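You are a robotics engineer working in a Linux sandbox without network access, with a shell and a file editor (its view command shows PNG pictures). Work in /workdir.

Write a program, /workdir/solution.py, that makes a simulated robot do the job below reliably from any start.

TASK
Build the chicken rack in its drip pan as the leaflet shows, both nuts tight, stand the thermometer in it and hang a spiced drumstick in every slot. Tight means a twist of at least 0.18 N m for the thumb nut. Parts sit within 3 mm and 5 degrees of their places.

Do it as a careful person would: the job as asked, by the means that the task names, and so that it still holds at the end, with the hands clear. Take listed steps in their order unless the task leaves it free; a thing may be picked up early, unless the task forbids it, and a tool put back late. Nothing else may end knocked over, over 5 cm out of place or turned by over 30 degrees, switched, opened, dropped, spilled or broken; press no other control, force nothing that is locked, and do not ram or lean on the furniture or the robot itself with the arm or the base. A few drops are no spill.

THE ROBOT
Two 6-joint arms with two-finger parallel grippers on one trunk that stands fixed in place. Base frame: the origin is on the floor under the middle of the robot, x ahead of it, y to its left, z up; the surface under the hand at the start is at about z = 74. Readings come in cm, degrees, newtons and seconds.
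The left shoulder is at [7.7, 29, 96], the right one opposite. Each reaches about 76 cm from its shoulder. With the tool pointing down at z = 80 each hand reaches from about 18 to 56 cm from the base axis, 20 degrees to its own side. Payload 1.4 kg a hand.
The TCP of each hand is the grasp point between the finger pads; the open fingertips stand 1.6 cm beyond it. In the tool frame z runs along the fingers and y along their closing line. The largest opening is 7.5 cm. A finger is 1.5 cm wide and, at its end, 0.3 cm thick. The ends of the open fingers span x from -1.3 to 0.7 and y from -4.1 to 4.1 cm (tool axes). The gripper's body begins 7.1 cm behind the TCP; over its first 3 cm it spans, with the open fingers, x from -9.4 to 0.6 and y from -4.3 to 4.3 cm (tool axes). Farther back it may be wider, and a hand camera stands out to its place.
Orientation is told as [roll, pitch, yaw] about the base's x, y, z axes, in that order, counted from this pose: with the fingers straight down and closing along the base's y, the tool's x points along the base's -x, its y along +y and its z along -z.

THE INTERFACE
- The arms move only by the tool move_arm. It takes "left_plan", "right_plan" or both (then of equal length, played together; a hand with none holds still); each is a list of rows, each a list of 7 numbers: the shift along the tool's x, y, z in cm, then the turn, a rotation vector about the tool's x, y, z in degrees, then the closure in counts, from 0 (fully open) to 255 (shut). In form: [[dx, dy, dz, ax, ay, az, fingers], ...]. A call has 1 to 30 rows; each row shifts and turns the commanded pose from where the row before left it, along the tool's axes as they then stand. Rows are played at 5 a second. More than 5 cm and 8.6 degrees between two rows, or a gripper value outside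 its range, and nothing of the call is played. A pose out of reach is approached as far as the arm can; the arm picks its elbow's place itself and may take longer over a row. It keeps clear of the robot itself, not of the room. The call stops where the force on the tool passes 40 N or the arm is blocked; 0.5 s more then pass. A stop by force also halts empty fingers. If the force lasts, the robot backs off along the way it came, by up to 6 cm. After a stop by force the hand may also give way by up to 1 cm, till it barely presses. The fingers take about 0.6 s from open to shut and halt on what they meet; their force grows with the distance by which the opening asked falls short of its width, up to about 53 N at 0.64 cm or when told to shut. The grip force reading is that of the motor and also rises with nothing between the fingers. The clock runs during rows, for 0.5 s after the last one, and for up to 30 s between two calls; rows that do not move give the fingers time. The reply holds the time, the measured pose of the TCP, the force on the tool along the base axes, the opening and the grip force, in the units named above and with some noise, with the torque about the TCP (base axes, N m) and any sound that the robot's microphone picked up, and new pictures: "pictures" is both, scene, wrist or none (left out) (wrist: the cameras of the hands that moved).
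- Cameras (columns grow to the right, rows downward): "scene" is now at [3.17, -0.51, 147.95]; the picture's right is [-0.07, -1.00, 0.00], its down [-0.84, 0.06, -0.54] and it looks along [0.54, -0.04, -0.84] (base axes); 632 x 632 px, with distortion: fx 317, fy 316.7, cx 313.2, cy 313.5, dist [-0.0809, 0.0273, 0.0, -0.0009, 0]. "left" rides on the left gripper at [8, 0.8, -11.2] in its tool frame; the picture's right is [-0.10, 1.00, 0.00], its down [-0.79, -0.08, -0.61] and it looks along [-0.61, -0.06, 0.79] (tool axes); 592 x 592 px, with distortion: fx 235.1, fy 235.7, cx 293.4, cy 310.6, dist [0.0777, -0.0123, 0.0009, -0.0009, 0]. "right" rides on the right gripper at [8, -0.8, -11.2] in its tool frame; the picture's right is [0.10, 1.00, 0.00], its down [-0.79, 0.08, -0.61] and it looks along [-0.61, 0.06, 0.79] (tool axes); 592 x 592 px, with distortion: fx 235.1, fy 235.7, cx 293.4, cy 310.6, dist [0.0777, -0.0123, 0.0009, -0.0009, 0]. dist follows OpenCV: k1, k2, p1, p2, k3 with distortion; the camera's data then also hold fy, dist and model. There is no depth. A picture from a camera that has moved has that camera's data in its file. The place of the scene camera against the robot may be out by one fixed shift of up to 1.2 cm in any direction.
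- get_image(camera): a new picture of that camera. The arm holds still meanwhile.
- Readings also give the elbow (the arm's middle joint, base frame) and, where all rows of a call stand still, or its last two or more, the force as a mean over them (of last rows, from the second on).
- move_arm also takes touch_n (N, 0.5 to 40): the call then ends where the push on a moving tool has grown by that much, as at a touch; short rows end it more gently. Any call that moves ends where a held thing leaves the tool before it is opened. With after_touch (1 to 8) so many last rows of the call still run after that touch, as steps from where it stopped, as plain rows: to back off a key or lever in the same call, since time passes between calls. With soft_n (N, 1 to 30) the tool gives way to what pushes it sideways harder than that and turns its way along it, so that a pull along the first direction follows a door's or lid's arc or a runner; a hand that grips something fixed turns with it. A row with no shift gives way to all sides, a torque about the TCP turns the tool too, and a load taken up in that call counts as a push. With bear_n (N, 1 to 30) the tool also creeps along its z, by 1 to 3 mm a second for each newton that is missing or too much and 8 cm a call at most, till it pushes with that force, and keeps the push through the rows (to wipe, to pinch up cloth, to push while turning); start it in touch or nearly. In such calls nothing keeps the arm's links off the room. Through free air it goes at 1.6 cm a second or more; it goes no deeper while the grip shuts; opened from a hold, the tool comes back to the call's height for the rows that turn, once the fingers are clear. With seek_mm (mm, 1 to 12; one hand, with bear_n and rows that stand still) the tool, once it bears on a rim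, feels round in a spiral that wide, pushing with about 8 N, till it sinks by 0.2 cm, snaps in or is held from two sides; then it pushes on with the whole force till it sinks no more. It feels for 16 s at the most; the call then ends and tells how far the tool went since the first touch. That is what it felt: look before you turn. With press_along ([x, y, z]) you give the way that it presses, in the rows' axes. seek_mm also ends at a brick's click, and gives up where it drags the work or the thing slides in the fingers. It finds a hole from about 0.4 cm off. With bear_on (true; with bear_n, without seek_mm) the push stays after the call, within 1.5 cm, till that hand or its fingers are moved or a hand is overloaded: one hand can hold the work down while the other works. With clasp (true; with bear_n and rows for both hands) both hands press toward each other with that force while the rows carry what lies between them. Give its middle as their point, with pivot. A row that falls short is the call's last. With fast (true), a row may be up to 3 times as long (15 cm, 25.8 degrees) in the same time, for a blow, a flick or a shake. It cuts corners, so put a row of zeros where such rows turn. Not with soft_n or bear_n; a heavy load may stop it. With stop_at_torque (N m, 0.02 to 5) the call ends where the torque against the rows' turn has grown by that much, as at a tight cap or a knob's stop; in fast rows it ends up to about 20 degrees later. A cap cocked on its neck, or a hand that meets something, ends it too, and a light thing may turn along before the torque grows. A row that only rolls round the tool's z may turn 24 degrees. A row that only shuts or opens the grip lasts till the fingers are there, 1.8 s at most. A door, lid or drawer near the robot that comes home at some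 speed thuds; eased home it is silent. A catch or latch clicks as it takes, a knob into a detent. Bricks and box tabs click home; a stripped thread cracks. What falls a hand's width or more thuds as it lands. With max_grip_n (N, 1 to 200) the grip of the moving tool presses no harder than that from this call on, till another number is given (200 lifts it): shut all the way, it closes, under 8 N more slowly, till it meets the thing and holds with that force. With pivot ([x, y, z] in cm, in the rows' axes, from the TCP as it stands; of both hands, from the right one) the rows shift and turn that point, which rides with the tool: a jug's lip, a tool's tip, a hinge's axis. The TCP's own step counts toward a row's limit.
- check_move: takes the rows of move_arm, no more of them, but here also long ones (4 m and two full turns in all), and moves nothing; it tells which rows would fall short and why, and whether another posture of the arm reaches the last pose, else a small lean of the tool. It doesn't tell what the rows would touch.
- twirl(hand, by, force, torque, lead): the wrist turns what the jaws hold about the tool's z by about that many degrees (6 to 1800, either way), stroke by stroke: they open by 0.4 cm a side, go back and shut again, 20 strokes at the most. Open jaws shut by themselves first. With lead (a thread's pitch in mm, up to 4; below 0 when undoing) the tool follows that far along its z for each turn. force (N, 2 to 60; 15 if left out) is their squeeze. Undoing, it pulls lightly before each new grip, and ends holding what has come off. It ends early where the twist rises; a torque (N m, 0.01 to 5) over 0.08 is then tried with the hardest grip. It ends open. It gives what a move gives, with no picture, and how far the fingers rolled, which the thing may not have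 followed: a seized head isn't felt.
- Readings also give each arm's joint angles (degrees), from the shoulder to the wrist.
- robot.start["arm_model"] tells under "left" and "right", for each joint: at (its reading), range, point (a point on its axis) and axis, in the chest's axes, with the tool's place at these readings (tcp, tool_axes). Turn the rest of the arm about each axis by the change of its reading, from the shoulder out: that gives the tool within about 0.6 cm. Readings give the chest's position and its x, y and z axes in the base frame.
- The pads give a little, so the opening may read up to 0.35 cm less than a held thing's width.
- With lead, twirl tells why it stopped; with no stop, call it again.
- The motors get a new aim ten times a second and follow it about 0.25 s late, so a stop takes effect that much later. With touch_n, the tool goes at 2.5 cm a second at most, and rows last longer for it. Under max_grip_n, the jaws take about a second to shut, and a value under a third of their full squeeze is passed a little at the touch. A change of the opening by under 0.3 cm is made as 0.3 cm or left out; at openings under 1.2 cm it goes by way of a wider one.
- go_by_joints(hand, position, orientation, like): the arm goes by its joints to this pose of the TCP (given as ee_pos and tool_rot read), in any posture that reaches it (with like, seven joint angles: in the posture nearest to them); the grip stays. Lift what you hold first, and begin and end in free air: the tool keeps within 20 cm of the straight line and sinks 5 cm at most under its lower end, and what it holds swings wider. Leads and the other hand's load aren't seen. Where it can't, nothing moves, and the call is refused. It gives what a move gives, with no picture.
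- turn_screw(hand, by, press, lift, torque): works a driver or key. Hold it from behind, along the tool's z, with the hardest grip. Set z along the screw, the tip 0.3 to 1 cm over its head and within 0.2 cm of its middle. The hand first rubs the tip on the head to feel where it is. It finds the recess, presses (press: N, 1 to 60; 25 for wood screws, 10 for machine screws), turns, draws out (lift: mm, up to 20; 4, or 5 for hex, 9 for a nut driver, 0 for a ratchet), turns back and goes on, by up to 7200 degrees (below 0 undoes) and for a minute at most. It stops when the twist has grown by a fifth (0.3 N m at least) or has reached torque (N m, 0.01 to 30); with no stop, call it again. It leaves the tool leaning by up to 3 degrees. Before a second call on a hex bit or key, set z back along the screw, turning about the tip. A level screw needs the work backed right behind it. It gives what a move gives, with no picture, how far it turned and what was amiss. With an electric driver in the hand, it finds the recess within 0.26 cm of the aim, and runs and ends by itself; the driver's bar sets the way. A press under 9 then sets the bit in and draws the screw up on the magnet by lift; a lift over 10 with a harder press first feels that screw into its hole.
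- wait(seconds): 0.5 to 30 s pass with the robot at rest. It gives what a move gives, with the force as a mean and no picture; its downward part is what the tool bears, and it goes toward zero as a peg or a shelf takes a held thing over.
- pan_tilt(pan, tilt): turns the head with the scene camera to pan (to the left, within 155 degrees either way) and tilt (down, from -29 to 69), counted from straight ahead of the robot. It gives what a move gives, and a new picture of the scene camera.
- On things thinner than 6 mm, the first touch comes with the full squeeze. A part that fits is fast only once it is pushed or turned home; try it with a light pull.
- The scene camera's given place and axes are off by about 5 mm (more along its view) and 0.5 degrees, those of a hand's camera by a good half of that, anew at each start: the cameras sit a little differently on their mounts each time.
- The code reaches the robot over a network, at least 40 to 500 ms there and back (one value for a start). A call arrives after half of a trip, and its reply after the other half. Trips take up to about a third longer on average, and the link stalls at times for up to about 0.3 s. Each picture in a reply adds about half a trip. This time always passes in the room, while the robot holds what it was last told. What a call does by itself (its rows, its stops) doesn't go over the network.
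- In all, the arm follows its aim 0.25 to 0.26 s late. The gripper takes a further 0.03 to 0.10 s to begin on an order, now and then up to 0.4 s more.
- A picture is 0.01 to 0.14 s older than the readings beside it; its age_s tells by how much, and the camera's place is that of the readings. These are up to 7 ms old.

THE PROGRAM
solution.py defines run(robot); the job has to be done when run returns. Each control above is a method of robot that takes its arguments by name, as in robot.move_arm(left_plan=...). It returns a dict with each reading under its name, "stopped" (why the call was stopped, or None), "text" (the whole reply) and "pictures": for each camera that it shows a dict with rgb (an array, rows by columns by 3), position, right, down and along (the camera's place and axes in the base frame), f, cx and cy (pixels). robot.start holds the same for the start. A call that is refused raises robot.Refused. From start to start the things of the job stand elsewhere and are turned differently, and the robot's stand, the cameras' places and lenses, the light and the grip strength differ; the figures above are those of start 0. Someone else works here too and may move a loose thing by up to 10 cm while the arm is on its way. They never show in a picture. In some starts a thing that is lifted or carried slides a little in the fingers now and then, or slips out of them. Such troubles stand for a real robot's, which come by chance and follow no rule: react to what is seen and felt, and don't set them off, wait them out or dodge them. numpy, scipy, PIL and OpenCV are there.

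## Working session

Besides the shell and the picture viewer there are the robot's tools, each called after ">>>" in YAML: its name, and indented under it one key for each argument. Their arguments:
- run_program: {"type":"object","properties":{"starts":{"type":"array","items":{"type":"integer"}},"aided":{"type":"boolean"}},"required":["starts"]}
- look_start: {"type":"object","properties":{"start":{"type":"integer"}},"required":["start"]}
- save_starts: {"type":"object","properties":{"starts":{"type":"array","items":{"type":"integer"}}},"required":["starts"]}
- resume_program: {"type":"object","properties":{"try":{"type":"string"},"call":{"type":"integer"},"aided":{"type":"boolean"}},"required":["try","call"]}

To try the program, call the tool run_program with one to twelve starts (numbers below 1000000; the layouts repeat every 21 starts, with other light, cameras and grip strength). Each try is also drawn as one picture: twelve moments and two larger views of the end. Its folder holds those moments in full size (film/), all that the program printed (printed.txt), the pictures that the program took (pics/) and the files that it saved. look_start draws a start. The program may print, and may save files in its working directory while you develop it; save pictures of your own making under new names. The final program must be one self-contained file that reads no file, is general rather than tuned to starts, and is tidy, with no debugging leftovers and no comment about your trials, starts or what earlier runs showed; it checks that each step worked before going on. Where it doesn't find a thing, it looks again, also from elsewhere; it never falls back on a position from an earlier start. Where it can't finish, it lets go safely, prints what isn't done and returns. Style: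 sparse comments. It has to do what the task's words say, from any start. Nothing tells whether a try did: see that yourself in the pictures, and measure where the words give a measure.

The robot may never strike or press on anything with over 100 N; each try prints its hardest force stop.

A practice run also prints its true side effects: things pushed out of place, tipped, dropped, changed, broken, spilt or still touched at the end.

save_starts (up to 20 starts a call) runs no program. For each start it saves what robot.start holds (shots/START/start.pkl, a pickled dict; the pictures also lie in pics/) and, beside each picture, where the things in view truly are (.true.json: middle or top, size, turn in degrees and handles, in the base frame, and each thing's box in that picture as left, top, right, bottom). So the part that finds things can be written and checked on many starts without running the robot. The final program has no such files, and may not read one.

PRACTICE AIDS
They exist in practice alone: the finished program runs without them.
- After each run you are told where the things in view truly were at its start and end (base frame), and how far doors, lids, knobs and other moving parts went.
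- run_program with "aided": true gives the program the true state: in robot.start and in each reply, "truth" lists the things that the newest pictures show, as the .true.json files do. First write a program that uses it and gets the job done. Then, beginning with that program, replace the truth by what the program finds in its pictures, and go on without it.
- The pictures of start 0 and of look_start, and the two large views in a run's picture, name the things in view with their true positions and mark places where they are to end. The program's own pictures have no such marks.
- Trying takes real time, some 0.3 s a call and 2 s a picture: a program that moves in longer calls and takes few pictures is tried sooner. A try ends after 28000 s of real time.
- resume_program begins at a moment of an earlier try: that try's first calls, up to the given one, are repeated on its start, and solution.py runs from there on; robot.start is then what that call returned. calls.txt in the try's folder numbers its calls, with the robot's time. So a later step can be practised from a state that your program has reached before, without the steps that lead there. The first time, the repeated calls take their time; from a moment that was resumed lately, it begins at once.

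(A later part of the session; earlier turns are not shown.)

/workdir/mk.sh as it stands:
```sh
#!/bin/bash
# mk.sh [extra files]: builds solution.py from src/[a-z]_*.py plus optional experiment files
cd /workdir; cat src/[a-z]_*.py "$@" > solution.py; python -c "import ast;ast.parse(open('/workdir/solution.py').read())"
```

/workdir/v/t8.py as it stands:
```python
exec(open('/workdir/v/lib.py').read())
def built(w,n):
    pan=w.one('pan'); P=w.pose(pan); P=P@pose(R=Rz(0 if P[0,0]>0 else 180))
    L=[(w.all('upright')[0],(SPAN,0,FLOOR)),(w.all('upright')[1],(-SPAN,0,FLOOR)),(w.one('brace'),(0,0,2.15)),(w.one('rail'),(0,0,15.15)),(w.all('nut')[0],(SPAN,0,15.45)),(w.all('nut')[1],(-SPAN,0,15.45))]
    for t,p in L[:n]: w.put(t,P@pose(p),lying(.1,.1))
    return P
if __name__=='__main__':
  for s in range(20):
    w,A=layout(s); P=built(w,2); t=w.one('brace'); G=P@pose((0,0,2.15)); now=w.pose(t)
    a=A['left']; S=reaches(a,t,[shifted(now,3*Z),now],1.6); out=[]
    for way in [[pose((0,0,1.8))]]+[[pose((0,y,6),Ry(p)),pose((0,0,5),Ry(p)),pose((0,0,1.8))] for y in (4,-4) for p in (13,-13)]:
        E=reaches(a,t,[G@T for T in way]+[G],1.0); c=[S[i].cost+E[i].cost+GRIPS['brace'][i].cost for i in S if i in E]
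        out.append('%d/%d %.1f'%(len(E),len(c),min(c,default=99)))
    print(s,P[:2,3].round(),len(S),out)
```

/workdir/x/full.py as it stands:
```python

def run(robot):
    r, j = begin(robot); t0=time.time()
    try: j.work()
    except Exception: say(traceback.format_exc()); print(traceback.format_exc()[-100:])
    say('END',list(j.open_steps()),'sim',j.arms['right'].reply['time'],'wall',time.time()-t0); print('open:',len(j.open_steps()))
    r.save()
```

```bash
cd /workdir && cat src/f_world.py
```

```text
# ---------------------------------------------------------------- what is known of the room

PLAY_SD = np.array([0.06, 0.06, 0.07, 0.12, 0.12, 0.1])
SLACK = np.array([0.15, 0.08, 0.06, 0.07, 0.1, 0.08])
ARM_ERRORS = {
    'offset': (0, [1.0, 1.0, 1.0, 1.8, 1.8, 1.8]),
    'play': (0, PLAY_SD),
    'slack': (SLACK, 0.7 * SLACK),
    'sag': ([0, 0.04, 0.05, 0.5, 0.5, 0], [0, 0.04, 0.05, 0.3, 0.3, 0]),
    'base': (0, [0.5, 0.5, 0.4, 0.6, 0.6, 0.1]),
    'mount': (0, [0.2, 0.2, 0.35, 0.25, 0.25, 0.25]),
}
HEAD_SD = np.array([0.6, 0.6, 0.9, 0.5, 0.5, 0.5])
SEEN, SURE = 0.45, 0.75
PAD = (0, 0, 0.8)
ROUND = ('nut', 'thermometer', 'drumstick')
MASS = {'pan': 0, 'upright': 0.15, 'brace': 0.1, 'rail': 0.4, 'drumstick': 0.08, 'thermometer': 0.03, 'nut': 0.01}
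BALANCE = {'upright': 4.5, 'drumstick': -1.9, 'thermometer': 3.3}


def twist(x):
    return pose(x[:3], turn(x[3:]))


def twist_of(T):
    return np.r_[T[:3, 3], turn_of(T)]


def adjoint(T):
    A = np.zeros((6, 6))
    A[:3, :3] = A[3:, 3:] = T[:3, :3]
    A[:3, 3:] = np.radians(np.cross(T[:3, 3], T[:3, :3].T).T)
    return A


def tool_pose(reply, hand):
    roll, pitch, yaw = reply[hand + '_tool_rot']
    return pose(reply[hand + '_ee_pos'], Rz(yaw) @ Ry(pitch) @ Rx(roll) @ DOWN)


def lying(shift, spin):
    return np.array([shift, shift, 0.02, 0.05, 0.05, spin])


def whole(thing, apart):
    """The pan for a part that sits in it, unless that part is to be taken by itself."""
    return thing.parent if isinstance(thing.parent, Thing) and thing not in apart else thing


class Thing:
    def __init__(self, kind, slot):
        self.kind, self.shape, self.slot = kind, SHAPES[kind], slot
        self.local = np.eye(4)
        self.parent = None
        self.known = self.lost = self.done = False


class Match:
    """The edge points of one thing in one picture."""

    def __init__(self, thing, shape, points, relative, J):
        self.thing, self.shape, self.points, self.relative, self.J = thing, shape, points, relative, J
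        self.share = self.firm = 0.0

    def linearise(self, view, x):
        M = self.relative @ twist(x)
        P = apply(M, self.points[:, :3])
        self.uv, D = view.slope(P)
        D = D @ M[:3, :3]
        piece = np.einsum('nij,nj->ni', D, self.points[:, 3:6])
        normal = unit(piece[:, ::-1] * [1, -1])
        outward = np.einsum('nij,nj->ni', D, self.points[:, 6:9])
        self.normal = normal * np.where((normal * outward).sum(1) < 0, -1, 1)[:, None]
        self.length = np.minimum(np.linalg.norm(piece, axis=1) / 4, 1)
        self.flow = np.concatenate([D, np.radians(np.cross(self.points[:, None, :3], D))], 2)
        self.A = np.einsum('ni,nij->nj', self.normal, self.flow)
        self.noise = np.hypot(0.6, self.shape.rough * view.f[0] / P[:, 2])

    def spread(self, cov):
        return np.sqrt(np.maximum(np.einsum('ni,ij,nj->n', self.A, cov, self.A), 0))

    def measure(self, view, reach):
        """Normal equations for the pose; a common outward bias of the edges is left free."""
        reach = np.maximum(reach, 2.5 * self.noise)
        offset, clear = view.find_edges(self.uv, self.normal, self.points[:, 9], reach)
        scale = np.maximum(self.noise, reach / 3)
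        weight = self.length * clear / (1 + (offset / scale / 1.5) ** 2) ** 2 / (1.3 * scale) ** 2
        self.good = (abs(offset) < 1.8 * self.noise) & (clear > 0.2)
        ways = self.length[:, None] * (self.normal @ circle(16)[:8, :2].T) ** 2
        self.share = self.length @ self.good / self.length.sum()
        self.firm = min(self.share, 0.1 + ((self.good @ ways + 0.7) / (ways.sum(0) + 0.7)).min())
        A = np.c_[self.A, 0.7 * self.noise]
        H, g = A.T @ (weight[:, None] * A), A.T @ (weight * offset)
        k = H[:6, 6] / (H[6, 6] + 1)
        return H[:6, :6] - np.outer(k, H[6, :6]), g[:6] - k * g[6]


class World:
    """One Kalman filter over the errors of the arms and cameras and the poses of all things."""

    def __init__(self, start):
        self.size = 0
        self.rng = np.random.default_rng(0)
        self.slots = {(h, part): self.reserve() for h in HANDS for part in ARM_ERRORS}
        self.slots['head'] = self.reserve()
        counts = {'upright': 2, 'nut': 2, 'board': 2, 'drumstick': 2 * len(SLOTS)}
        self.things = [Thing(kind, self.reserve()) for kind in SHAPES for _ in range(counts.get(kind, 1))]
        self.x = np.zeros(self.size)
        sd = np.zeros(self.size)
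        sd[self.slots['head']] = HEAD_SD
        self.q, self.told, self.width, self.mount = {}, {}, {}, {}
        self.side = {h: np.zeros(6) for h in HANDS}
        for h in HANDS:
            for part, prior in ARM_ERRORS.items():
                self.x[self.slots[h, part]], sd[self.slots[h, part]] = prior
        self.P = np.diag(sd ** 2)
        self.read(start)
        self.aim, self.adrift = dict(self.told), set()
        self.head = camera_pose(start['pictures']['scene'])
        for h in HANDS:
            self.mount[h] = inv(self.told[h]) @ camera_pose(start['pictures'][h])

    def reserve(self):
        self.size += 6
        return slice(self.size - 6, self.size)

    def all(self, kind):
        return [t for t in self.things if t.kind == kind]

    def one(self, kind):
        return self.all(kind)[0]

    def held(self, hand):
        return next((t for t in self.things if t.known and t.parent == hand), None)

    def read(self, reply):
        for h in HANDS:
            self.note(h, tool_pose(reply, h), np.delete(np.array(reply[h + '_joint angles'], float), 2), 0.3)
            self.width[h] = float(reply[h + '_width'])

    def note(self, hand, T, q, weight):
        """Takes in the tool's pose as read, with joint angles that count by the given weight."""
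        F, trust = forward(hand, q), np.array([4, 4, 4, 1, 1, 1])
        J = jacobian(hand, q, F[:3, 3]) * trust[:, None]
        q = q + np.linalg.solve(J.T @ J + weight * np.eye(6), J.T @ (gap(F, T) * trust))
        if hand in self.q:
            moved = np.maximum(abs(q - self.q[hand]) - 0.06, 0)
            self.shake(hand, moved / 3 + moved.max() / 15)
            self.side[hand] = np.clip(self.side[hand] + (q - self.q[hand]) / (SLACK + 0.05), -1, 1)
        self.q[hand], self.told[hand] = q, T

    def shake(self, hand, amount):
        keep, i = np.exp(-amount * np.ones(6)), self.slots[hand, 'play']
        self.x[i] *= keep
        self.P[i] *= keep[:, None]
        self.P[:, i] *= keep
        self.P[i, i] += np.diag((1 - keep ** 2) * PLAY_SD ** 2)

    def torque(self, hand, q):
        load = self.held(hand)
        return weight_torque(hand, q) + (MASS[load.kind] * self.burden(hand, q) if load else 0)

    def burden(self, hand, q):
        """The joints' torques for each kilogram of what the hand holds."""
        load = self.held(hand)
        return force_torque(hand, q, -9.81 * Z, apply(load.local, BALANCE.get(load.kind, 0) * Z)) if load else np.zeros(6)

    def error(self, hand, part):
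        return self.x[self.slots[hand, part]]

    def joint_error(self, hand, q, side=None):
        return (self.error(hand, 'offset') + self.error(hand, 'play') + self.error(hand, 'sag') * self.torque(hand, q)
                - self.error(hand, 'slack') * (self.side[hand] if side is None else side))

    def base(self, hand):
        return pose(shoulder(hand)) @ twist(self.error(hand, 'base')) @ pose(-shoulder(hand))

    def joints(self, hand):
        return self.q[hand] + self.joint_error(hand, self.q[hand])

    def frame(self, what):
        """The pose of a thing, a hand or the room, and how it hangs on the state."""
        if isinstance(what, Thing):
            return self.attached(self.frame(what.parent), what.local, what.slot)
        J = np.zeros((6, self.size))
        if what is None:
            return np.eye(4), J
        q = self.joints(what)
        T = forward(what, q)
        own = np.kron(np.eye(2), T[:3, :3].T) @ jacobian(what, q, T[:3, 3])
        J[:, self.slots[what, 'offset']] = J[:, self.slots[what, 'play']] = own
        J[:, self.slots[what, 'sag']] = own * self.torque(what, q)
        J[:, self.slots[what, 'slack']] = -own * self.side[what]
        J[:, self.slots[what, 'base']] = adjoint(inv(T) @ pose(shoulder(what)))
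        return self.base(what) @ T, J

    @staticmethod
    def attached(frame, local, slot):
        J = adjoint(inv(local)) @ frame[1]
        J[:, slot] += np.eye(6)
        return frame[0] @ local, J

    def camera(self, name):
        if name == 'scene':
            i = self.slots['head']
            return self.attached(self.frame(None), self.head @ twist(self.x[i]), i)
        i = self.slots[name, 'mount']
        return self.attached(self.frame(name), self.mount[name] @ twist(self.x[i]), i)

    def pose(self, what):
        if isinstance(what, Thing):
            return self.pose(what.parent) @ what.local
        return np.eye(4) if what is None else self.base(what) @ forward(what, self.joints(what))

    def relative(self, thing, to):
        (T, J), (B, K) = self.frame(thing), self.frame(to)
        return inv(B) @ T, J - adjoint(inv(T) @ B) @ K

    def doubt(self, thing, to, point=(0, 0, 0)):
        """Standard deviations, in base axes, of where a point of the thing is against another frame."""
        J = self.pose(thing)[:3, :3] @ (adjoint(inv(pose(point))) @ self.relative(thing, to)[1])[:3]
        return np.sqrt(np.diag(J @ self.P @ J.T))

    def put(self, thing, T, sd, parent=None):
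        thing.local, thing.parent, thing.known = inv(self.pose(parent)) @ T, parent, True
        self.P[thing.slot] = 0
        self.P[:, thing.slot] = 0
        self.loosen(thing, sd)

    def loosen(self, thing, sd, axes=np.eye(3), about=None):
        """Adds doubt along and about the given axes, which stand at the thing's origin or at a given point."""
        T = self.pose(thing)
        A = adjoint(inv(T) @ pose(T[:3, 3] if about is None else about, axes)) * np.asarray(sd, float)
        self.P[thing.slot, thing.slot] += A @ A.T

    def hand_over(self, thing, parent):
        local, J = self.relative(thing, parent)
        self.P[thing.slot] = J @ self.P
        self.P[:, thing.slot] = self.P @ J.T
        thing.local, thing.parent = local, parent

    def respin(self, thing, spin):
        """Turns the frame of a thing that looks the same after that turn."""
        A = adjoint(inv(spin))
        self.P[thing.slot] = A @ self.P[thing.slot]
        self.P[:, thing.slot] = self.P[:, thing.slot] @ A.T
        thing.local = thing.local @ spin

    def assume(self, thing, miss, sd):
        """Takes it as measured that miss(the thing's pose in its parent) is zero."""
        r = np.asarray(miss(thing.local), float)
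        J = np.zeros((len(r), self.size))
        J[:, thing.slot] = np.array([miss(thing.local @ twist(1e-3 * e)) - r for e in np.eye(6)]).T * 1e3
        K = self.P @ J.T @ np.linalg.inv(J @ self.P @ J.T + np.diag(np.square(sd)))
        self.correct(-K @ r, K @ J @ self.P)

    def correct(self, change, gained):
        self.P -= (gained + gained.T) / 2
        self.x += change
        for t in self.things:
            t.local = t.local @ twist(change[t.slot])

    def state(self):
        return self.x.copy(), self.P.copy(), [t.local for t in self.things]

    def restore(self, state):
        self.x[:], self.P[:] = state[:2]
        for t, local in zip(self.things, state[2]):
            t.local = local

    def unsettle(self, thing, size, jump=0.0):
        """Allows for a slide of about that size in the fingers or on the ground, from a random start."""
        T, sd = pose(self.pose(thing)[:3, 3]), lying(1, min(40 / thing.shape.extent, 12)) * [1, 1, 0, 0, 0, 1]
        if thing.parent in HANDS:
            T, sd = self.pose(thing.parent) @ pose(PAD), np.array([1, 0.15, 1, 2, 12, 2])
            sd[3:] *= 2.5 if thing.kind in ROUND else 1
        elif thing.parent:
            sd = np.array([1, 1, 1, 4, 4, 4])
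        own = inv(self.pose(thing)) @ T
        thing.local = thing.local @ twist(twist_of(own @ twist(self.rng.normal(size=6) * sd * jump) @ inv(own)))
        self.loosen(thing, sd * size, T[:3, :3], T[:3, 3])

    def overlap(self, thing):
        """How deep the edges of a thing lie in other things."""
        P = apply(self.pose(thing), thing.shape.edges[:, :3])
        others = [t for t in self.things if t.known and thing not in (t, t.parent)]
        return -min(t.shape.distance(apply(inv(self.pose(t)), P), np.zeros(len(P))).min(initial=0) for t in others)

    def match(self, views, things, skip=(), search=True):
        """Fits what is in sight to the pictures; gives, for each whole and each of the things, the edges found and sought."""
        sums = collections.defaultdict(lambda: np.zeros(2))
        for view in views:
            for m in self.then(view).see(view, skip, search):
                sums[whole(m.thing, things)] += math.sqrt(m.length.sum()) * np.array([m.firm, 1])
        return sums

    def follow(self, views, things, tries=(0.1, 0.1, 0.2, 0.2, 0.3, 0.3, 0.5, 0.5, 0.8, 0.8)):
        """Gives the share of edges found for what is in sight; the given things are sought nearby if they fit badly."""
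        for thing in things:
            self.unsettle(thing, 0.02)
        before = self.state()
        seen = {t: found / sought for t, (found, sought) in self.match(views, things).items() if sought > 2.5}
        doubtful = [t for t in things if seen.get(t, 1) < SURE]
        if doubtful:
            self.restore(before)
            self.match(views, things, [t for t in self.things if t in doubtful or t.parent in doubtful])
        for thing in doubtful:
            before, first, others = self.state(), thing.local, [t for t in self.things if whole(t, doubtful) is not thing]
            found, shown = self.match(views, doubtful, others)[thing] + [0, 1e-9]
            best, sunk = (found / shown + 0.06, self.state()), self.overlap(thing) + 0.05
            for k, size in enumerate(tries):
                if best[0] < SURE + 0.04:
                    self.restore(before)
                    self.unsettle(thing, size, size * (k % 2))
                    self.match(views[::-1 if k % 2 else 1], doubtful, others)
                    state, slide = self.state(), norm(gap(first, thing.local, apply(inv(first), PAD))[:3])
                    found, sought = self.match(views, doubtful, others, False)[thing]
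                    score = (found + 0.2 * max(shown - sought, 0)) / max(shown, sought, 2.5)
                    score -= 0.05 * (size + min(slide, 2) * (thing.parent in HANDS)) + 0.7 * max(self.overlap(thing) - sunk, 0)
                    if score > max(best[0], SEEN):
                        best = score, state
            self.restore(best[1])
            seen[thing] = best[0]
        return seen

    def then(self, view):
        """The same room, with the arms as they stood for that picture."""
        past = copy.copy(self)
        past.q, past.side, past.width, past.head = view.readings
        return past

    def view(self, camera, picture):
        view = View(camera, picture)
        if camera == 'scene':
            self.head = view.told
        else:
            self.note(camera, view.told @ inv(self.mount[camera]), self.q[camera], 0.1)
        view.readings = dict(self.q), dict(self.side), dict(self.width), self.head
        return view

    def hidden(self, camera, eye, P, but=None):
        out = self.behind_robot(camera, eye, P)
        for t in self.things:
            if t.known and t is not but:
                B = inv(self.pose(t))
                out |= t.shape.hides(apply(B, eye), apply(B, P))
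        return out

    def behind_robot(self, camera, eye, P):
        out = STAND.hides(eye, P, 1.0 * (camera == 'scene'))
        for h in HANDS:
            T, (_, points, axes) = self.pose(h), chain(h, self.joints(h))
            grow = 0.1 if h == camera else 0.4
            out |= gripper_shape(round(self.width[h], 1)).hides(apply(inv(T), eye), apply(inv(T), P), grow)
            if h != camera:
                balls, D = arm_balls(h, points, axes) - eye, P - eye
                t = np.clip(balls @ D.T / (D * D).sum(1), 0, 1)
                out |= (np.linalg.norm(t[..., None] * D - balls[:, None], axis=2) < ARM_RADII[:, None]).any(0)
        return out

    def matches(self, view, skip):
        C, K = self.camera(view.camera)
        found = []
        for t in self.things:
            if t.known and t not in skip and (t.kind != 'table' or view.camera == 'scene'):
                T, J = self.frame(t)
                M = inv(C) @ T
                E = t.shape.outline(inv(M)[:3, 3])
                E = E[view.inside(apply(M, E[:, :3]))]
                ends = view.project(apply(M, E[:, :3] + E[:, 3:6])) - view.project(apply(M, E[:, :3]))
                share = np.clip(np.linalg.norm(ends, axis=1) / 2.5, 1e-3, 1)
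                E[:, 3:6] /= share[:, None]
                E = E[np.diff(np.floor(np.cumsum(share)), prepend=0) > 0]
                found.append(Match(t, t.shape, E, M, J - adjoint(inv(M)) @ K))
        if not found:
            return []
        hidden = self.hidden(view.camera, C[:3, 3], np.vstack([apply(C @ m.relative, m.points[:, :3]) for m in found]))
        for m, mask in zip(found, np.split(hidden, np.cumsum([len(m.points) for m in found]))):
            m.points = m.points[~mask]
        return [m for m in found if len(m.points) >= 8]

    def see_fingers(self, view):
        """Learns from the open fingers in the picture how a hand's camera sits on its mount."""
        hand, i = view.camera, self.slots[view.camera, 'mount']
        mount, shape = self.mount[hand] @ twist(self.x[i]), gripper_shape(OPEN)
        J = np.zeros((6, self.size))
        J[:, i] = -adjoint(mount)
        match = Match(None, shape, np.c_[shape.edges[:, :9], shape.edges[:, 12]], inv(mount), J)
        self.fit(view, [match], 0.6)
        return match.firm

    def see(self, view, skip=(), search=True):
        matches = self.matches(view, skip)
        if matches:
            self.fit(view, matches, 0.4, search)
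        return matches

    def fit(self, view, matches, enough, search=True):
        J = np.vstack([m.J for m in matches])
        jitter = []
        for m in matches:
            P = m.points[:, :3]
            shift = 0.3 * m.shape.rough + 0.15 * norm(apply(m.relative, P.mean(0))) / view.f[0]
            A = adjoint(pose(P.mean(0))) * np.repeat([shift, math.degrees(shift / (norm(P.std(0)) + 0.5))], 3)
            jitter.append(A @ A.T)
        S = J @ self.P @ J.T + block_diag(*jitter)
        blocks = [slice(6 * k, 6 * k + 6) for k in range(len(matches))]
        x, eye = np.zeros(len(S)), np.eye(len(S))

        def solve(x, reach, use):
            H, g = np.zeros_like(S), np.zeros(len(S))
            for m, i in zip(matches, blocks):
                m.linearise(view, x[i])
                own, pull = m.measure(view, np.full(len(m.points), reach))
                if use(m):
                    H[i, i], g[i] = own, pull + own @ x[i]
            cov = np.linalg.solve(eye + S @ H, S)
            return cov @ g, cov, H

        # First the errors that shift the whole picture, then those of single things.
        x = self.search(view, matches, blocks, x, S) if search else x
        own = {m: self.P[m.thing.slot, m.thing.slot] if m.thing else S for m in matches}
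        steady = [m for m in matches if not search or np.mean(m.spread(own[m])) < 3] or matches
        for reach in (6, 4, 3):
            x, cov, _ = solve(x, reach, lambda m: m in steady and (reach > 3 or m.share > 0.25))
        for m, i in zip(matches, blocks):
            if m not in steady:
                x = self.search(view, [m], [i], x, cov)
        for reach in (4, 3, 2.2):
            x, _, _ = solve(x, reach, lambda m: True)
        for reach in (2, 1.8):
            x, _, H = solve(x, reach, lambda m: m.firm > enough)
        if sum(m.length.sum() * (m.share - enough) for m in matches) > 0:
            G = self.P @ J.T
            self.correct(G @ np.linalg.solve(S, x), G @ np.linalg.solve(eye + H @ S, H) @ G.T)
        else:
            for m in matches:
                m.firm = min(m.firm, enough)

    def search(self, view, matches, blocks, start, cov):
        """A random search, narrowing round by round, for the likely errors that lay the edges on the picture's."""
        values, vectors = np.linalg.eigh((cov + cov.T) / 2)
        root = vectors * np.sqrt(np.maximum(values, 0))
        for m, i in zip(matches, blocks):
            m.linearise(view, start[i])
        flow = np.vstack([m.flow @ root[i] for m, i in zip(matches, blocks)])
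        pick = self.rng.permutation(len(flow))[:350]
        uv, normal, length, look = (np.concatenate(v)[pick] for v in zip(
            *[(m.uv, m.normal, m.length, m.points[:, 9]) for m in matches]))
        _, sizes, ways = np.linalg.svd(np.einsum('ni,nij->nj', normal, flow[pick]), full_matrices=False)
        sizes = sizes[:8] / math.sqrt(len(pick))
        sizes = sizes[sizes > 0.6]
        if not len(sizes):
            return start
        ways = ways[:len(sizes)]
        flow = (flow[pick] @ ways.T).reshape(-1, len(sizes))
        weights = (field_weights(normal, look) * (length / length.sum())[:, None]).astype(np.float32).ravel()
        best = np.zeros((1, len(sizes)))
        for blur, step in ((5, 99), (5, 6), (2.5, 4), (2.5, 2), (1.2, 1.5), (1.2, 0.7)):
            blur = min(blur, 5 if sizes[0] > 5 else 2.5 if sizes[0] > 2 else 1.2)
            steps = self.rng.normal(size=(400, len(sizes))) * np.minimum(1.2, step / sizes / math.sqrt(len(sizes)))
            tries = np.r_[best, best[self.rng.integers(len(best), size=400)] + steps]
            seen = view.at(view.edge_field(blur), uv + (tries @ flow.T).reshape(len(tries), -1, 2))
            score = seen.reshape(len(tries), -1) @ weights - 0.004 * (tries ** 2).sum(1)
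            best = tries[np.argsort(-score)[:12]]
        return start + root @ ways.T @ best[0]
```

```bash
cd /workdir && ./mk.sh x/dev.py x/full.py && ls runs | tail -20 && awk '$1>=525 && $1<=625' runs/030_start31/dbg.txt | cut -c1-230
```

```text
029_start14
029_start19
029_start2
029_start4
029_start5
029_start7
029_start8
030_start13
030_start15
030_start16
030_start17
030_start22
030_start25
030_start26
030_start3
030_start31
030_start32
030_start35
030_start6
031_start25
 525   stroke 22 at 411 sum 2132 h 0.05 [-0.1  -0.13 -0.03 -0.1   0.12] [3.1 0.6 0.5] [0.12, -0.06, 0.1] 2.77 0.02
 526   stroke 21 at 390 sum 2153 h 0.04 [-0.07 -0.13 -0.04  0.21 -0.16] [3.  0.7 1.3] [0.02, 0.23, 0.19] 2.77 0.14
 527   stroke 7 at 383 sum 2160 h 0.04 [-0.08 -0.11 -0.11 -0.08  0.47] [-1.9 -3.3  0.7] [0.19, -0.09, 0.17] 2.77 0.12
 528   stroke 7 at 375 sum 2167 h 0.04 [-0.07 -0.11 -0.1  -0.06  0.39] [-2.2 -2.9  0.6] [0.15, -0.12, 0.25] 2.77 0.19
 529   stroke 7 at 369 sum 2174 h 0.04 [-0.06 -0.1  -0.1  -0.07  0.48] [-2.8 -2.7  1. ] [0.16, 0.04, 0.32] 2.77 0.25
 530   stroke 7 at 362 sum 2181 h 0.04 [-0.05 -0.11 -0.1  -0.06  0.34] [-1.6 -3.3  0.8] [0.23, 0.17, 0.42] 2.77 0.35
 531 TIGHT 2181 0.35 25
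 533 see r inn 0.04 th8 d994798 | pa 0.78 moved 0.01/0.0 | nu 0.98 moved 0.04/0.0 [ 0.02  0.22 -0.  ]
 533 STEP the thermometer 1238.8 825.6
 533 DETOUR thermometer 2s right w 0.34 1.9 at [ 76. -36.  76.] q [-7. 77. 51. -2. 96. 70.] to [ 51. -40.  77.] q [ -8.  56.  73.  56. 120.  99.] cost 3.5 0.7 8.2
 538 see r inn 0.26  d | th 0.89 moved 0.01/0.1 [ 0.34  0.26 -0.02]
 540 see r inn 0.08  d | th 0.89 moved 0.02/0.1 [ 0.35  0.24 -0.02]
 544 settle [ 0.2  -0.27  0.51] [ 0.22 -0.08  0.5 ] [ 0.26 -0.13  0.58] [ 0.24 -0.15  0.56] [ 0.21 -0.22  0.53]
 546 see r inn 0.06  d | th 0.83 moved 0.34/3.7 [ 0.28  0.13 -0.02]
 551 settle [0.67 0.06 1.85] [0.67 0.67 1.74] [0.8  0.67 1.74] [0.58 0.32 1.06] [0.48 0.2  0.97] [0.42 0.14 0.92]
 551 TROUBLE the hand does not get to the thermometer ['fit_thermometer2388', 'bring1996', 'take1935']
 552 STEP the thermometer 1284.5 1247.7
 552 DETOUR thermometer 2s right w 0.34 1.9 at [ 76. -36.  76.] q [ -6.  77.  54.  -8. 101.  68.] to [ 53. -37.  77.] q [ -1.  56.  74.  48. 128.  87.] cost 4.7 0.7 9.8
 555 see r inn 0.13  d | th 0.27 moved 0.00/0.0
 556 see r inn 0.02  d | th 0.26 moved 0.00/0.0
 556 TROUBLE the thermometer is not where it was ['fit_thermometer2388', 'bring1996', 'take1927', 'confirm1701']
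 558 see r inn 0.30  d99
 561 see r inn 0.12 pa8 d78999
 562 find thermometer 3s 0.68(72,-37) 0.33(76,-41) 0.25(74,-40)
 564 see r inn 0.25  d7798 | th 0.87 moved 0.40/6.0 [-0.48  0.2   0.66]
 567 see r inn 0.10  d | th 0.78 moved 0.59/12.0 [0.08 0.38 0.66]
 567 STEP the thermometer 1328.3 1247.7
 567 DETOUR thermometer 4s right w 1.2 2.8 at [ 71. -40.  77.] q [-14.  72.  53.   7.  70. -17.] to [ 44. -43.  78.] q [-14.  52.  80.  55.  95. -40.] cost 1.2 0.6 6.7
 571 see r inn 0.09  d9 | th 0.06 moved 0.00/0.0 [0.08 0.38 0.66]
 572 see r inn 0.03  d9 | th 0.06 moved 0.00/0.0 [0.08 0.38 0.66]
 572 TROUBLE the thermometer is not where it was ['fit_thermometer2388', 'bring1996', 'take1927', 'confirm1701']
 574 see r inn 0.09  d9
 576 see r inn 0.20  d9999
 577 find thermometer 3s 0.73(72,-37) 0.28(73,-43) 0.14(74,-39)
 580 see r inn 0.16 pa9 d7899 | th 0.64 moved 0.05/0.4 [-0.11  0.19  0.66]
 583 see r inn 0.08  d | th 0.77 moved 0.01/0.3 [-0.11  0.2   0.66]
 583 STEP the thermometer 1384.9 1247.7
 583 DETOUR thermometer 3s right w 1.2 2.8 at [ 72. -41.  77.] q [-15.  75.  46.  13.  64. -22.] to [ 47. -47.  78.] q [-24.  37. 108.   8.  89.  -3.] cost 1.9 0.7 7.0
 586 see r inn 0.13  d8 | th 0.15 moved 0.00/0.0 [-0.11  0.2   0.66]
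 587 see r inn 0.02  d8 | th 0.17 moved 0.00/0.0 [-0.11  0.2   0.66]
 587 TROUBLE the thermometer is not where it was ['fit_thermometer2388', 'bring1996', 'take1927', 'confirm1701']
 590 see r inn 0.16  d99
 593 see r inn 0.08 pa7 d88999
 594 find thermometer 3s 0.70(72,-37) 0.33(77,-40) 0.21(71,-23)
 596 see r inn 0.13 pa8 d7898 | th 0.69 moved 0.30/7.3 [-0.19 -0.29  0.66]
 599 see r inn 0.02  d | th 0.81 moved 0.62/10.6 [-0.05  0.32  0.66]
 599 STEP the thermometer 1438.4 1247.7
 599 DETOUR thermometer 3s right w 1.2 2.8 at [ 71. -40.  77.] q [-14.  74.  50.  10.  67. -20.] to [ 55. -38.  77.] q [ -7.  41. 108.  -6. 102.  15.] cost 2.6 0.8 7.7
 603 see r inn 0.02  d9 | th 0.07 moved 0.00/0.0 [-0.05  0.32  0.66]
 604 see r inn 0.02  d9 | th 0.07 moved 0.00/0.0 [-0.05  0.32  0.66]
 604 TROUBLE the thermometer is not where it was ['fit_thermometer2388', 'bring1996', 'take1927', 'confirm1701']
 607 see r inn 0.29  d999
 610 see r inn 0.07 pa8 d658998
 611 find thermometer 3s 0.70(72,-37) 0.35(74,-44) 0.29(76,-39)
 613 see r inn 0.09 pa9 d989 | th 0.76 moved 0.83/0.4 [-0.39  0.73  0.66]
 616 see r inn 0.09  d9 | th 0.82 moved 0.44/6.7 [0.   0.54 0.66]
 616 STEP the thermometer 1493.0 1247.7
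 616 DETOUR thermometer 3s right w 0.34 1.9 at [ 72. -38.  77.] q [   0.   74.   54.   13.  104. -101.] to [ 43. -38.  77.] q [   3.   37.  118.   22.  112. -101.] cost 3.0 0.7 7.9
 620 see r inn 0.11  d9 | th 0.83 moved 0.29/5.5 [-0.28  0.6   0.66]
 622 see r inn 0.10  d | th 0.78 moved 0.04/0.0 [-0.29  0.64  0.67]
 624 see r inn 0.05  d | th 0.77 moved 0.05/0.2 [-0.33  0.67  0.67]
```

```bash
cd /workdir && cat v/show.py v/t19.py v/t33.py
```

```text
# show.py run size call[:kind[:half]] ... : overlays of the logged world on logged pictures
exec(open('/workdir/v/lib.py').read())
def world_at(r):
    w=World(pickle.load(open('/workdir/shots/0/start.pkl','rb'))); (cam,p),=r['pictures'].items()
    things,w.x,rd=r['world'][:3]; w.q,w.side,w.width,w.head=rd
    for t,(k,par,loc) in zip(w.things,things): t.known,t.local,t.parent=k,loc,w.things[par] if isinstance(par,int) else par
    v=View(cam,p); v.readings=rd
    if len(r['world'])>3: w.mount=r['world'][3]
    return w,v
if __name__=='__main__':
    want=[a.split(':') for a in sys.argv[3:]]; size=int(sys.argv[2]); R={}; ims=[]
    for n,kw,r in load_log(sys.argv[1],lambda n:str(n) in [a[0] for a in want]):
        for p in (r.get('pictures') or {}).values(): R[p['n']]=r
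    for a in want:
        w,v=world_at(R[int(a[0])]); box=None
        if len(a)>1 and a[1]:
            k=a[1].split(','); t=(w.held('left') or w.held('right')) if k[0]=='h' else k[0] if k[0] in HANDS else w.all(k[0].rstrip('0123456789'))[int(k[0][-1]) if k[0][-1].isdigit() else 0]
            box=(*v.project(apply(inv(w.camera(v.camera)[0])@w.pose(t),[float(x) for x in k[1:]] or (0,0,0))),int(a[2]) if len(a)>2 else 100)
        ims.append(overlay(w,v,size,box,w.things if len(a)>3 else ()))
    sheet(ims,max(1,min(len(ims),1500//size)))
exec(open('/workdir/v/t8.py').read().split("if __name__")[0])
j,w=surveyed(9); built(w,6); t=w.one('thermometer'); T=w.pose(t); print(T, apply(T,-4.15*Z), w.one('block').local[:3,3], w.base('right')[:3,3], w.error('right','base'), w.error('right','offset'))
a=j.arms['right']; rng=np.random.default_rng(0); n=200000
R=Rz(rng.uniform(-60,30,n))@Ry(-rng.uniform(30,85,n))@Rz(rng.uniform(-120,120,n))@DOWN
for z,d in ((-3,1),(-3.5,1.2)):
  U=np.tile(np.eye(4),(n,1,1)); U[:,:3,:3]=R; U[:,:3,3]=apply(T,z*Z)-d*R[:,:,2]; Q=a.solve(U); ok=spare(Q).min(1)>0; print(ok.sum()); U,Q=U[ok][:6000],Q[ok][:6000]
  c=a.clearance(Q,2.5,[t],apart=0); sk=np.degrees(np.arcsin(U[:,:3,1]@T[:3,2]))
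  for i in np.argsort(-c)[:5]: print(c[i].round(2),Q[i].round(),sk[i].round(),U[i,:3,2],U[i,:3,1])
# t33.py RUN_startS ck : list loose things
exec(open('/workdir/v/t30.py').read().split("if __name__")[0])
def ck(run,n): return job_from(pickle.load(open(f'/workdir/runs/{run}/ck{n}.pkl','rb')))
if __name__=='__main__':
    j,w=ck(*sys.argv[1:3])
    for t in w.things:
        if t.kind in sys.argv[3:] and not t.done: print(t.kind,t.known,w.pose(t)[:3,3],round(heading(w.pose(t)[:,0])),t.kind in GRIPS and len(j.pickups(t)))
```

```bash
cd /workdir && v/py v/show.py 030_start31 500 538:thermometer:120 540:thermometer:120 546:thermometer:120 555:thermometer:150 564:thermometer:80 571:thermometer:150
```

```text
(no output)
```

View /workdir/v/a.png

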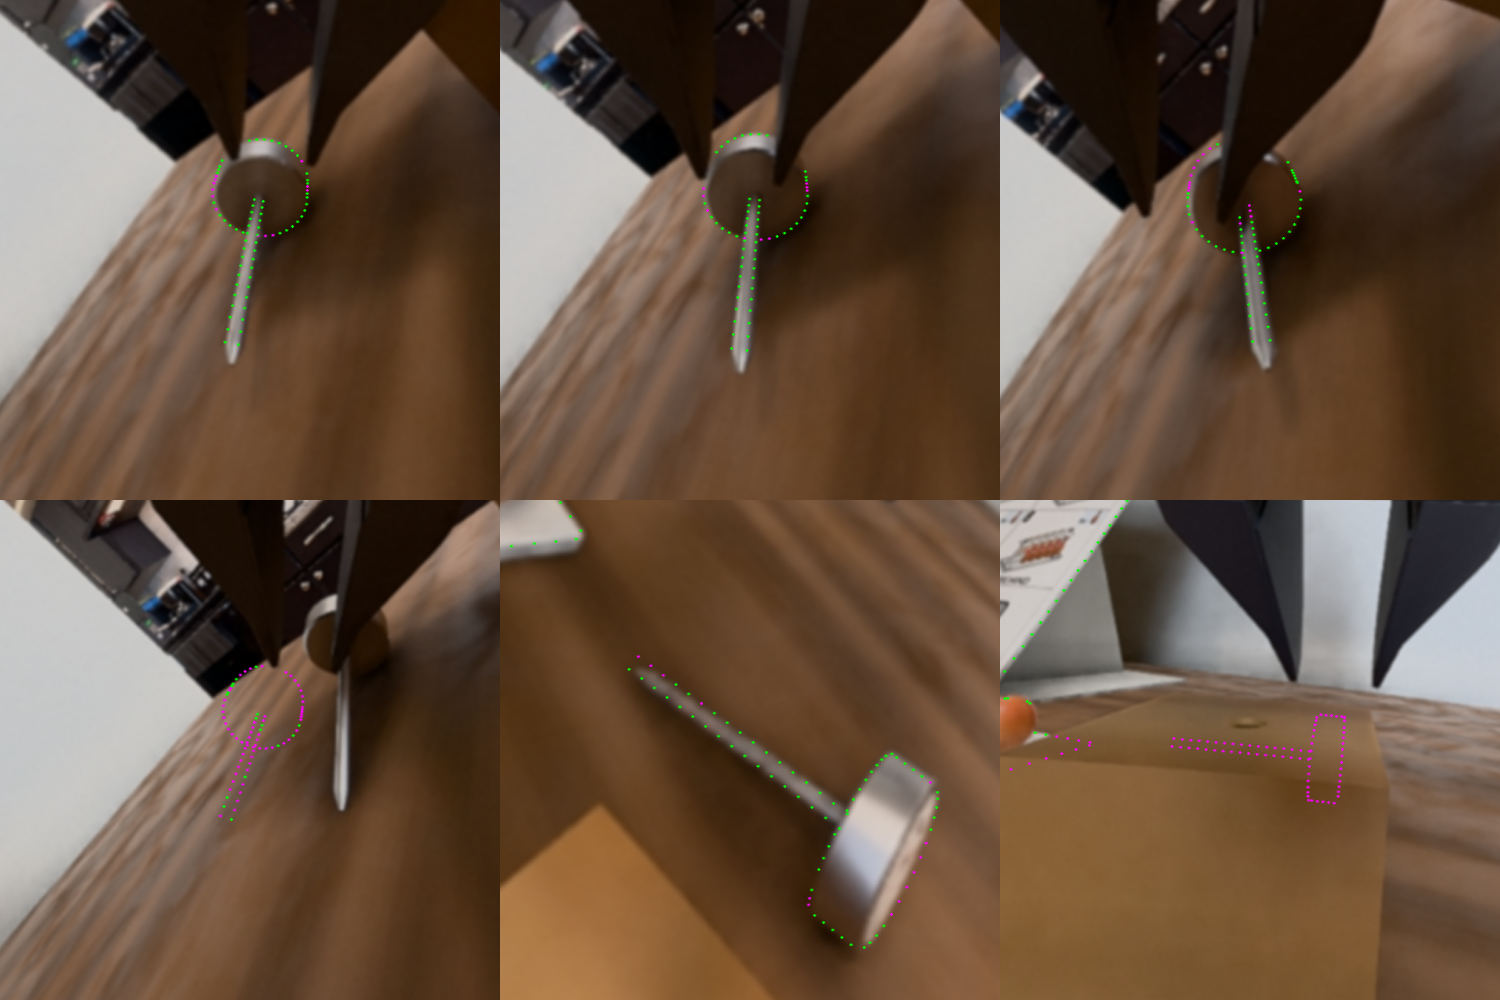

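```bash
cd /workdir; grep -h "find block" runs/029_start*/dbg.txt runs/030_start*/dbg.txt /dev/null -H | cut -c1-120; grep -H "find table" runs/030_start*/dbg.txt | cut -c1-120; v/py v/t33.py 030_start31 533 block table thermometer
```

```text
runs/029_start0/dbg.txt:  26 find block 2s 0.42(60,-41) 0.24(101,28) 0.21(40,25)
runs/029_start1/dbg.txt:  24 find block 2s 0.32(60,-42) 0.21(39,24) 0.17(99,28)
runs/029_start10/dbg.txt:  21 find block 4s 0.42(65,-41) 0.18(34,-35) 0.15(104,33)
runs/029_start11/dbg.txt:  25 find block 3s 0.51(56,-41) 0.21(24,-6) 0.14(28,-14)
runs/029_start12/dbg.txt:  24 find block 1s 0.47(50,-41) 0.20(21,10) 0.17(75,-56)
runs/029_start14/dbg.txt:  25 find block 7s 0.31(50,-41) 0.15(40,-54) 0.15(49,-54)
runs/029_start19/dbg.txt:  23 find block 6s 0.35(50,-41) 0.26(19,-3) 0.17(22,48)
runs/029_start2/dbg.txt:  21 find block 2s 0.38(49,-41) 0.28(23,6) 0.28(28,6)
runs/029_start4/dbg.txt:  23 find block 2s 0.48(45,-46) 0.17(22,-37) 0.15(23,3)
runs/029_start5/dbg.txt:  23 find block 3s 0.26(40,-47) 0.22(76,-46) 0.21(64,-46)
runs/029_start7/dbg.txt:  24 find block 3s 0.41(50,-40) 0.21(87,28) 0.18(22,49)
runs/029_start8/dbg.txt:  22 find block 6s 0.37(50,-41) 0.18(22,48) 0.15(23,-43)
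runs/030_start13/dbg.txt:  24 find block 2s 0.36(61,-41) 0.20(43,-14) 0.17(85,-55)
runs/030_start15/dbg.txt:  24 find block 7s 0.39(55,-41) 0.29(95,28) 0.22(38,24)
runs/030_start16/dbg.txt:  24 find block 4s 0.33(49,-41) 0.21(87,27) 0.19(18,-41)
runs/030_start17/dbg.txt:  25 find block 2s 0.41(59,-40) 0.21(39,24) 0.17(41,-49)
runs/030_start22/dbg.txt:  24 find block 1s 0.33(60,-41) 0.19(40,25) 0.16(37,-36)
runs/030_start25/dbg.txt:  23 find block 2s 0.51(45,-46) 0.37(15,-50) 0.20(23,5)
runs/030_start26/dbg.txt:  23 find block 2s 0.25(39,-47) 0.19(41,-14) 0.18(63,-46)
runs/030_start3/dbg.txt:  21 find block 2s 0.40(22,-33) 0.33(54,-45) 0.22(32,3)
runs/030_start31/dbg.txt:  21 find block 4s 0.15(47,-52) 0.11(82,-52) 0.11(91,-50)
runs/030_start32/dbg.txt:  25 find block 5s 0.40(56,-41) 0.25(23,-4) 0.14(28,-14)
runs/030_start35/dbg.txt:  22 find block 6s 0.39(51,-41) 0.17(68,30) 0.13(21,-28)
runs/030_start6/dbg.txt:  25 find block 5s 0.35(55,-40) 0.31(95,29) 0.25(28,8)
runs/030_start13/dbg.txt:   5 find table 0s 0.33(65,-2) 0.26(65,-7) 0.25(65,-13)
runs/030_start15/dbg.txt:   5 find table 0s 0.33(60,-3) 0.22(52,-3) 0.21(60,-10)
runs/030_start16/dbg.txt:   5 find table 0s 0.30(52,-2) 0.19(58,-2) 0.17(52,12)
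runs/030_start17/dbg.txt:   5 find table 0s 0.27(63,-1) 0.20(63,5) 0.18(63,-17)
runs/030_start22/dbg.txt:   5 find table 0s 0.36(64,-2) 0.25(64,4) 0.23(64,-10)
runs/030_start25/dbg.txt:   5 find table 0s 0.25(48,-8) 0.20(54,-8) 0.05(55,2)
runs/030_start26/dbg.txt:   5 find table 0s 0.32(63,-3) 0.24(64,11) 0.24(63,-15)
runs/030_start3/dbg.txt:   4 find table 0s 0.28(58,-6) 0.22(58,-12) 0.18(58,1)
runs/030_start31/dbg.txt:   5 find table 0s 0.30(69,-1) 0.25(70,13) 0.21(70,6)
runs/030_start32/dbg.txt:   5 find table 0s 0.32(59,-1) 0.29(59,-6) 0.26(59,12)
runs/030_start35/dbg.txt:   5 find table 0s 0.28(54,-3) 0.19(59,-3) 0.16(53,12)
runs/030_start6/dbg.txt:   5 find table 0s 0.27(58,-2) 0.22(58,12) 0.21(58,4)
thermometer True [ 76.19 -34.52  75.81] 24 25
block False [0. 0. 0.] 0 False
table True [69.22 -1.65 74.01] 0 False
```

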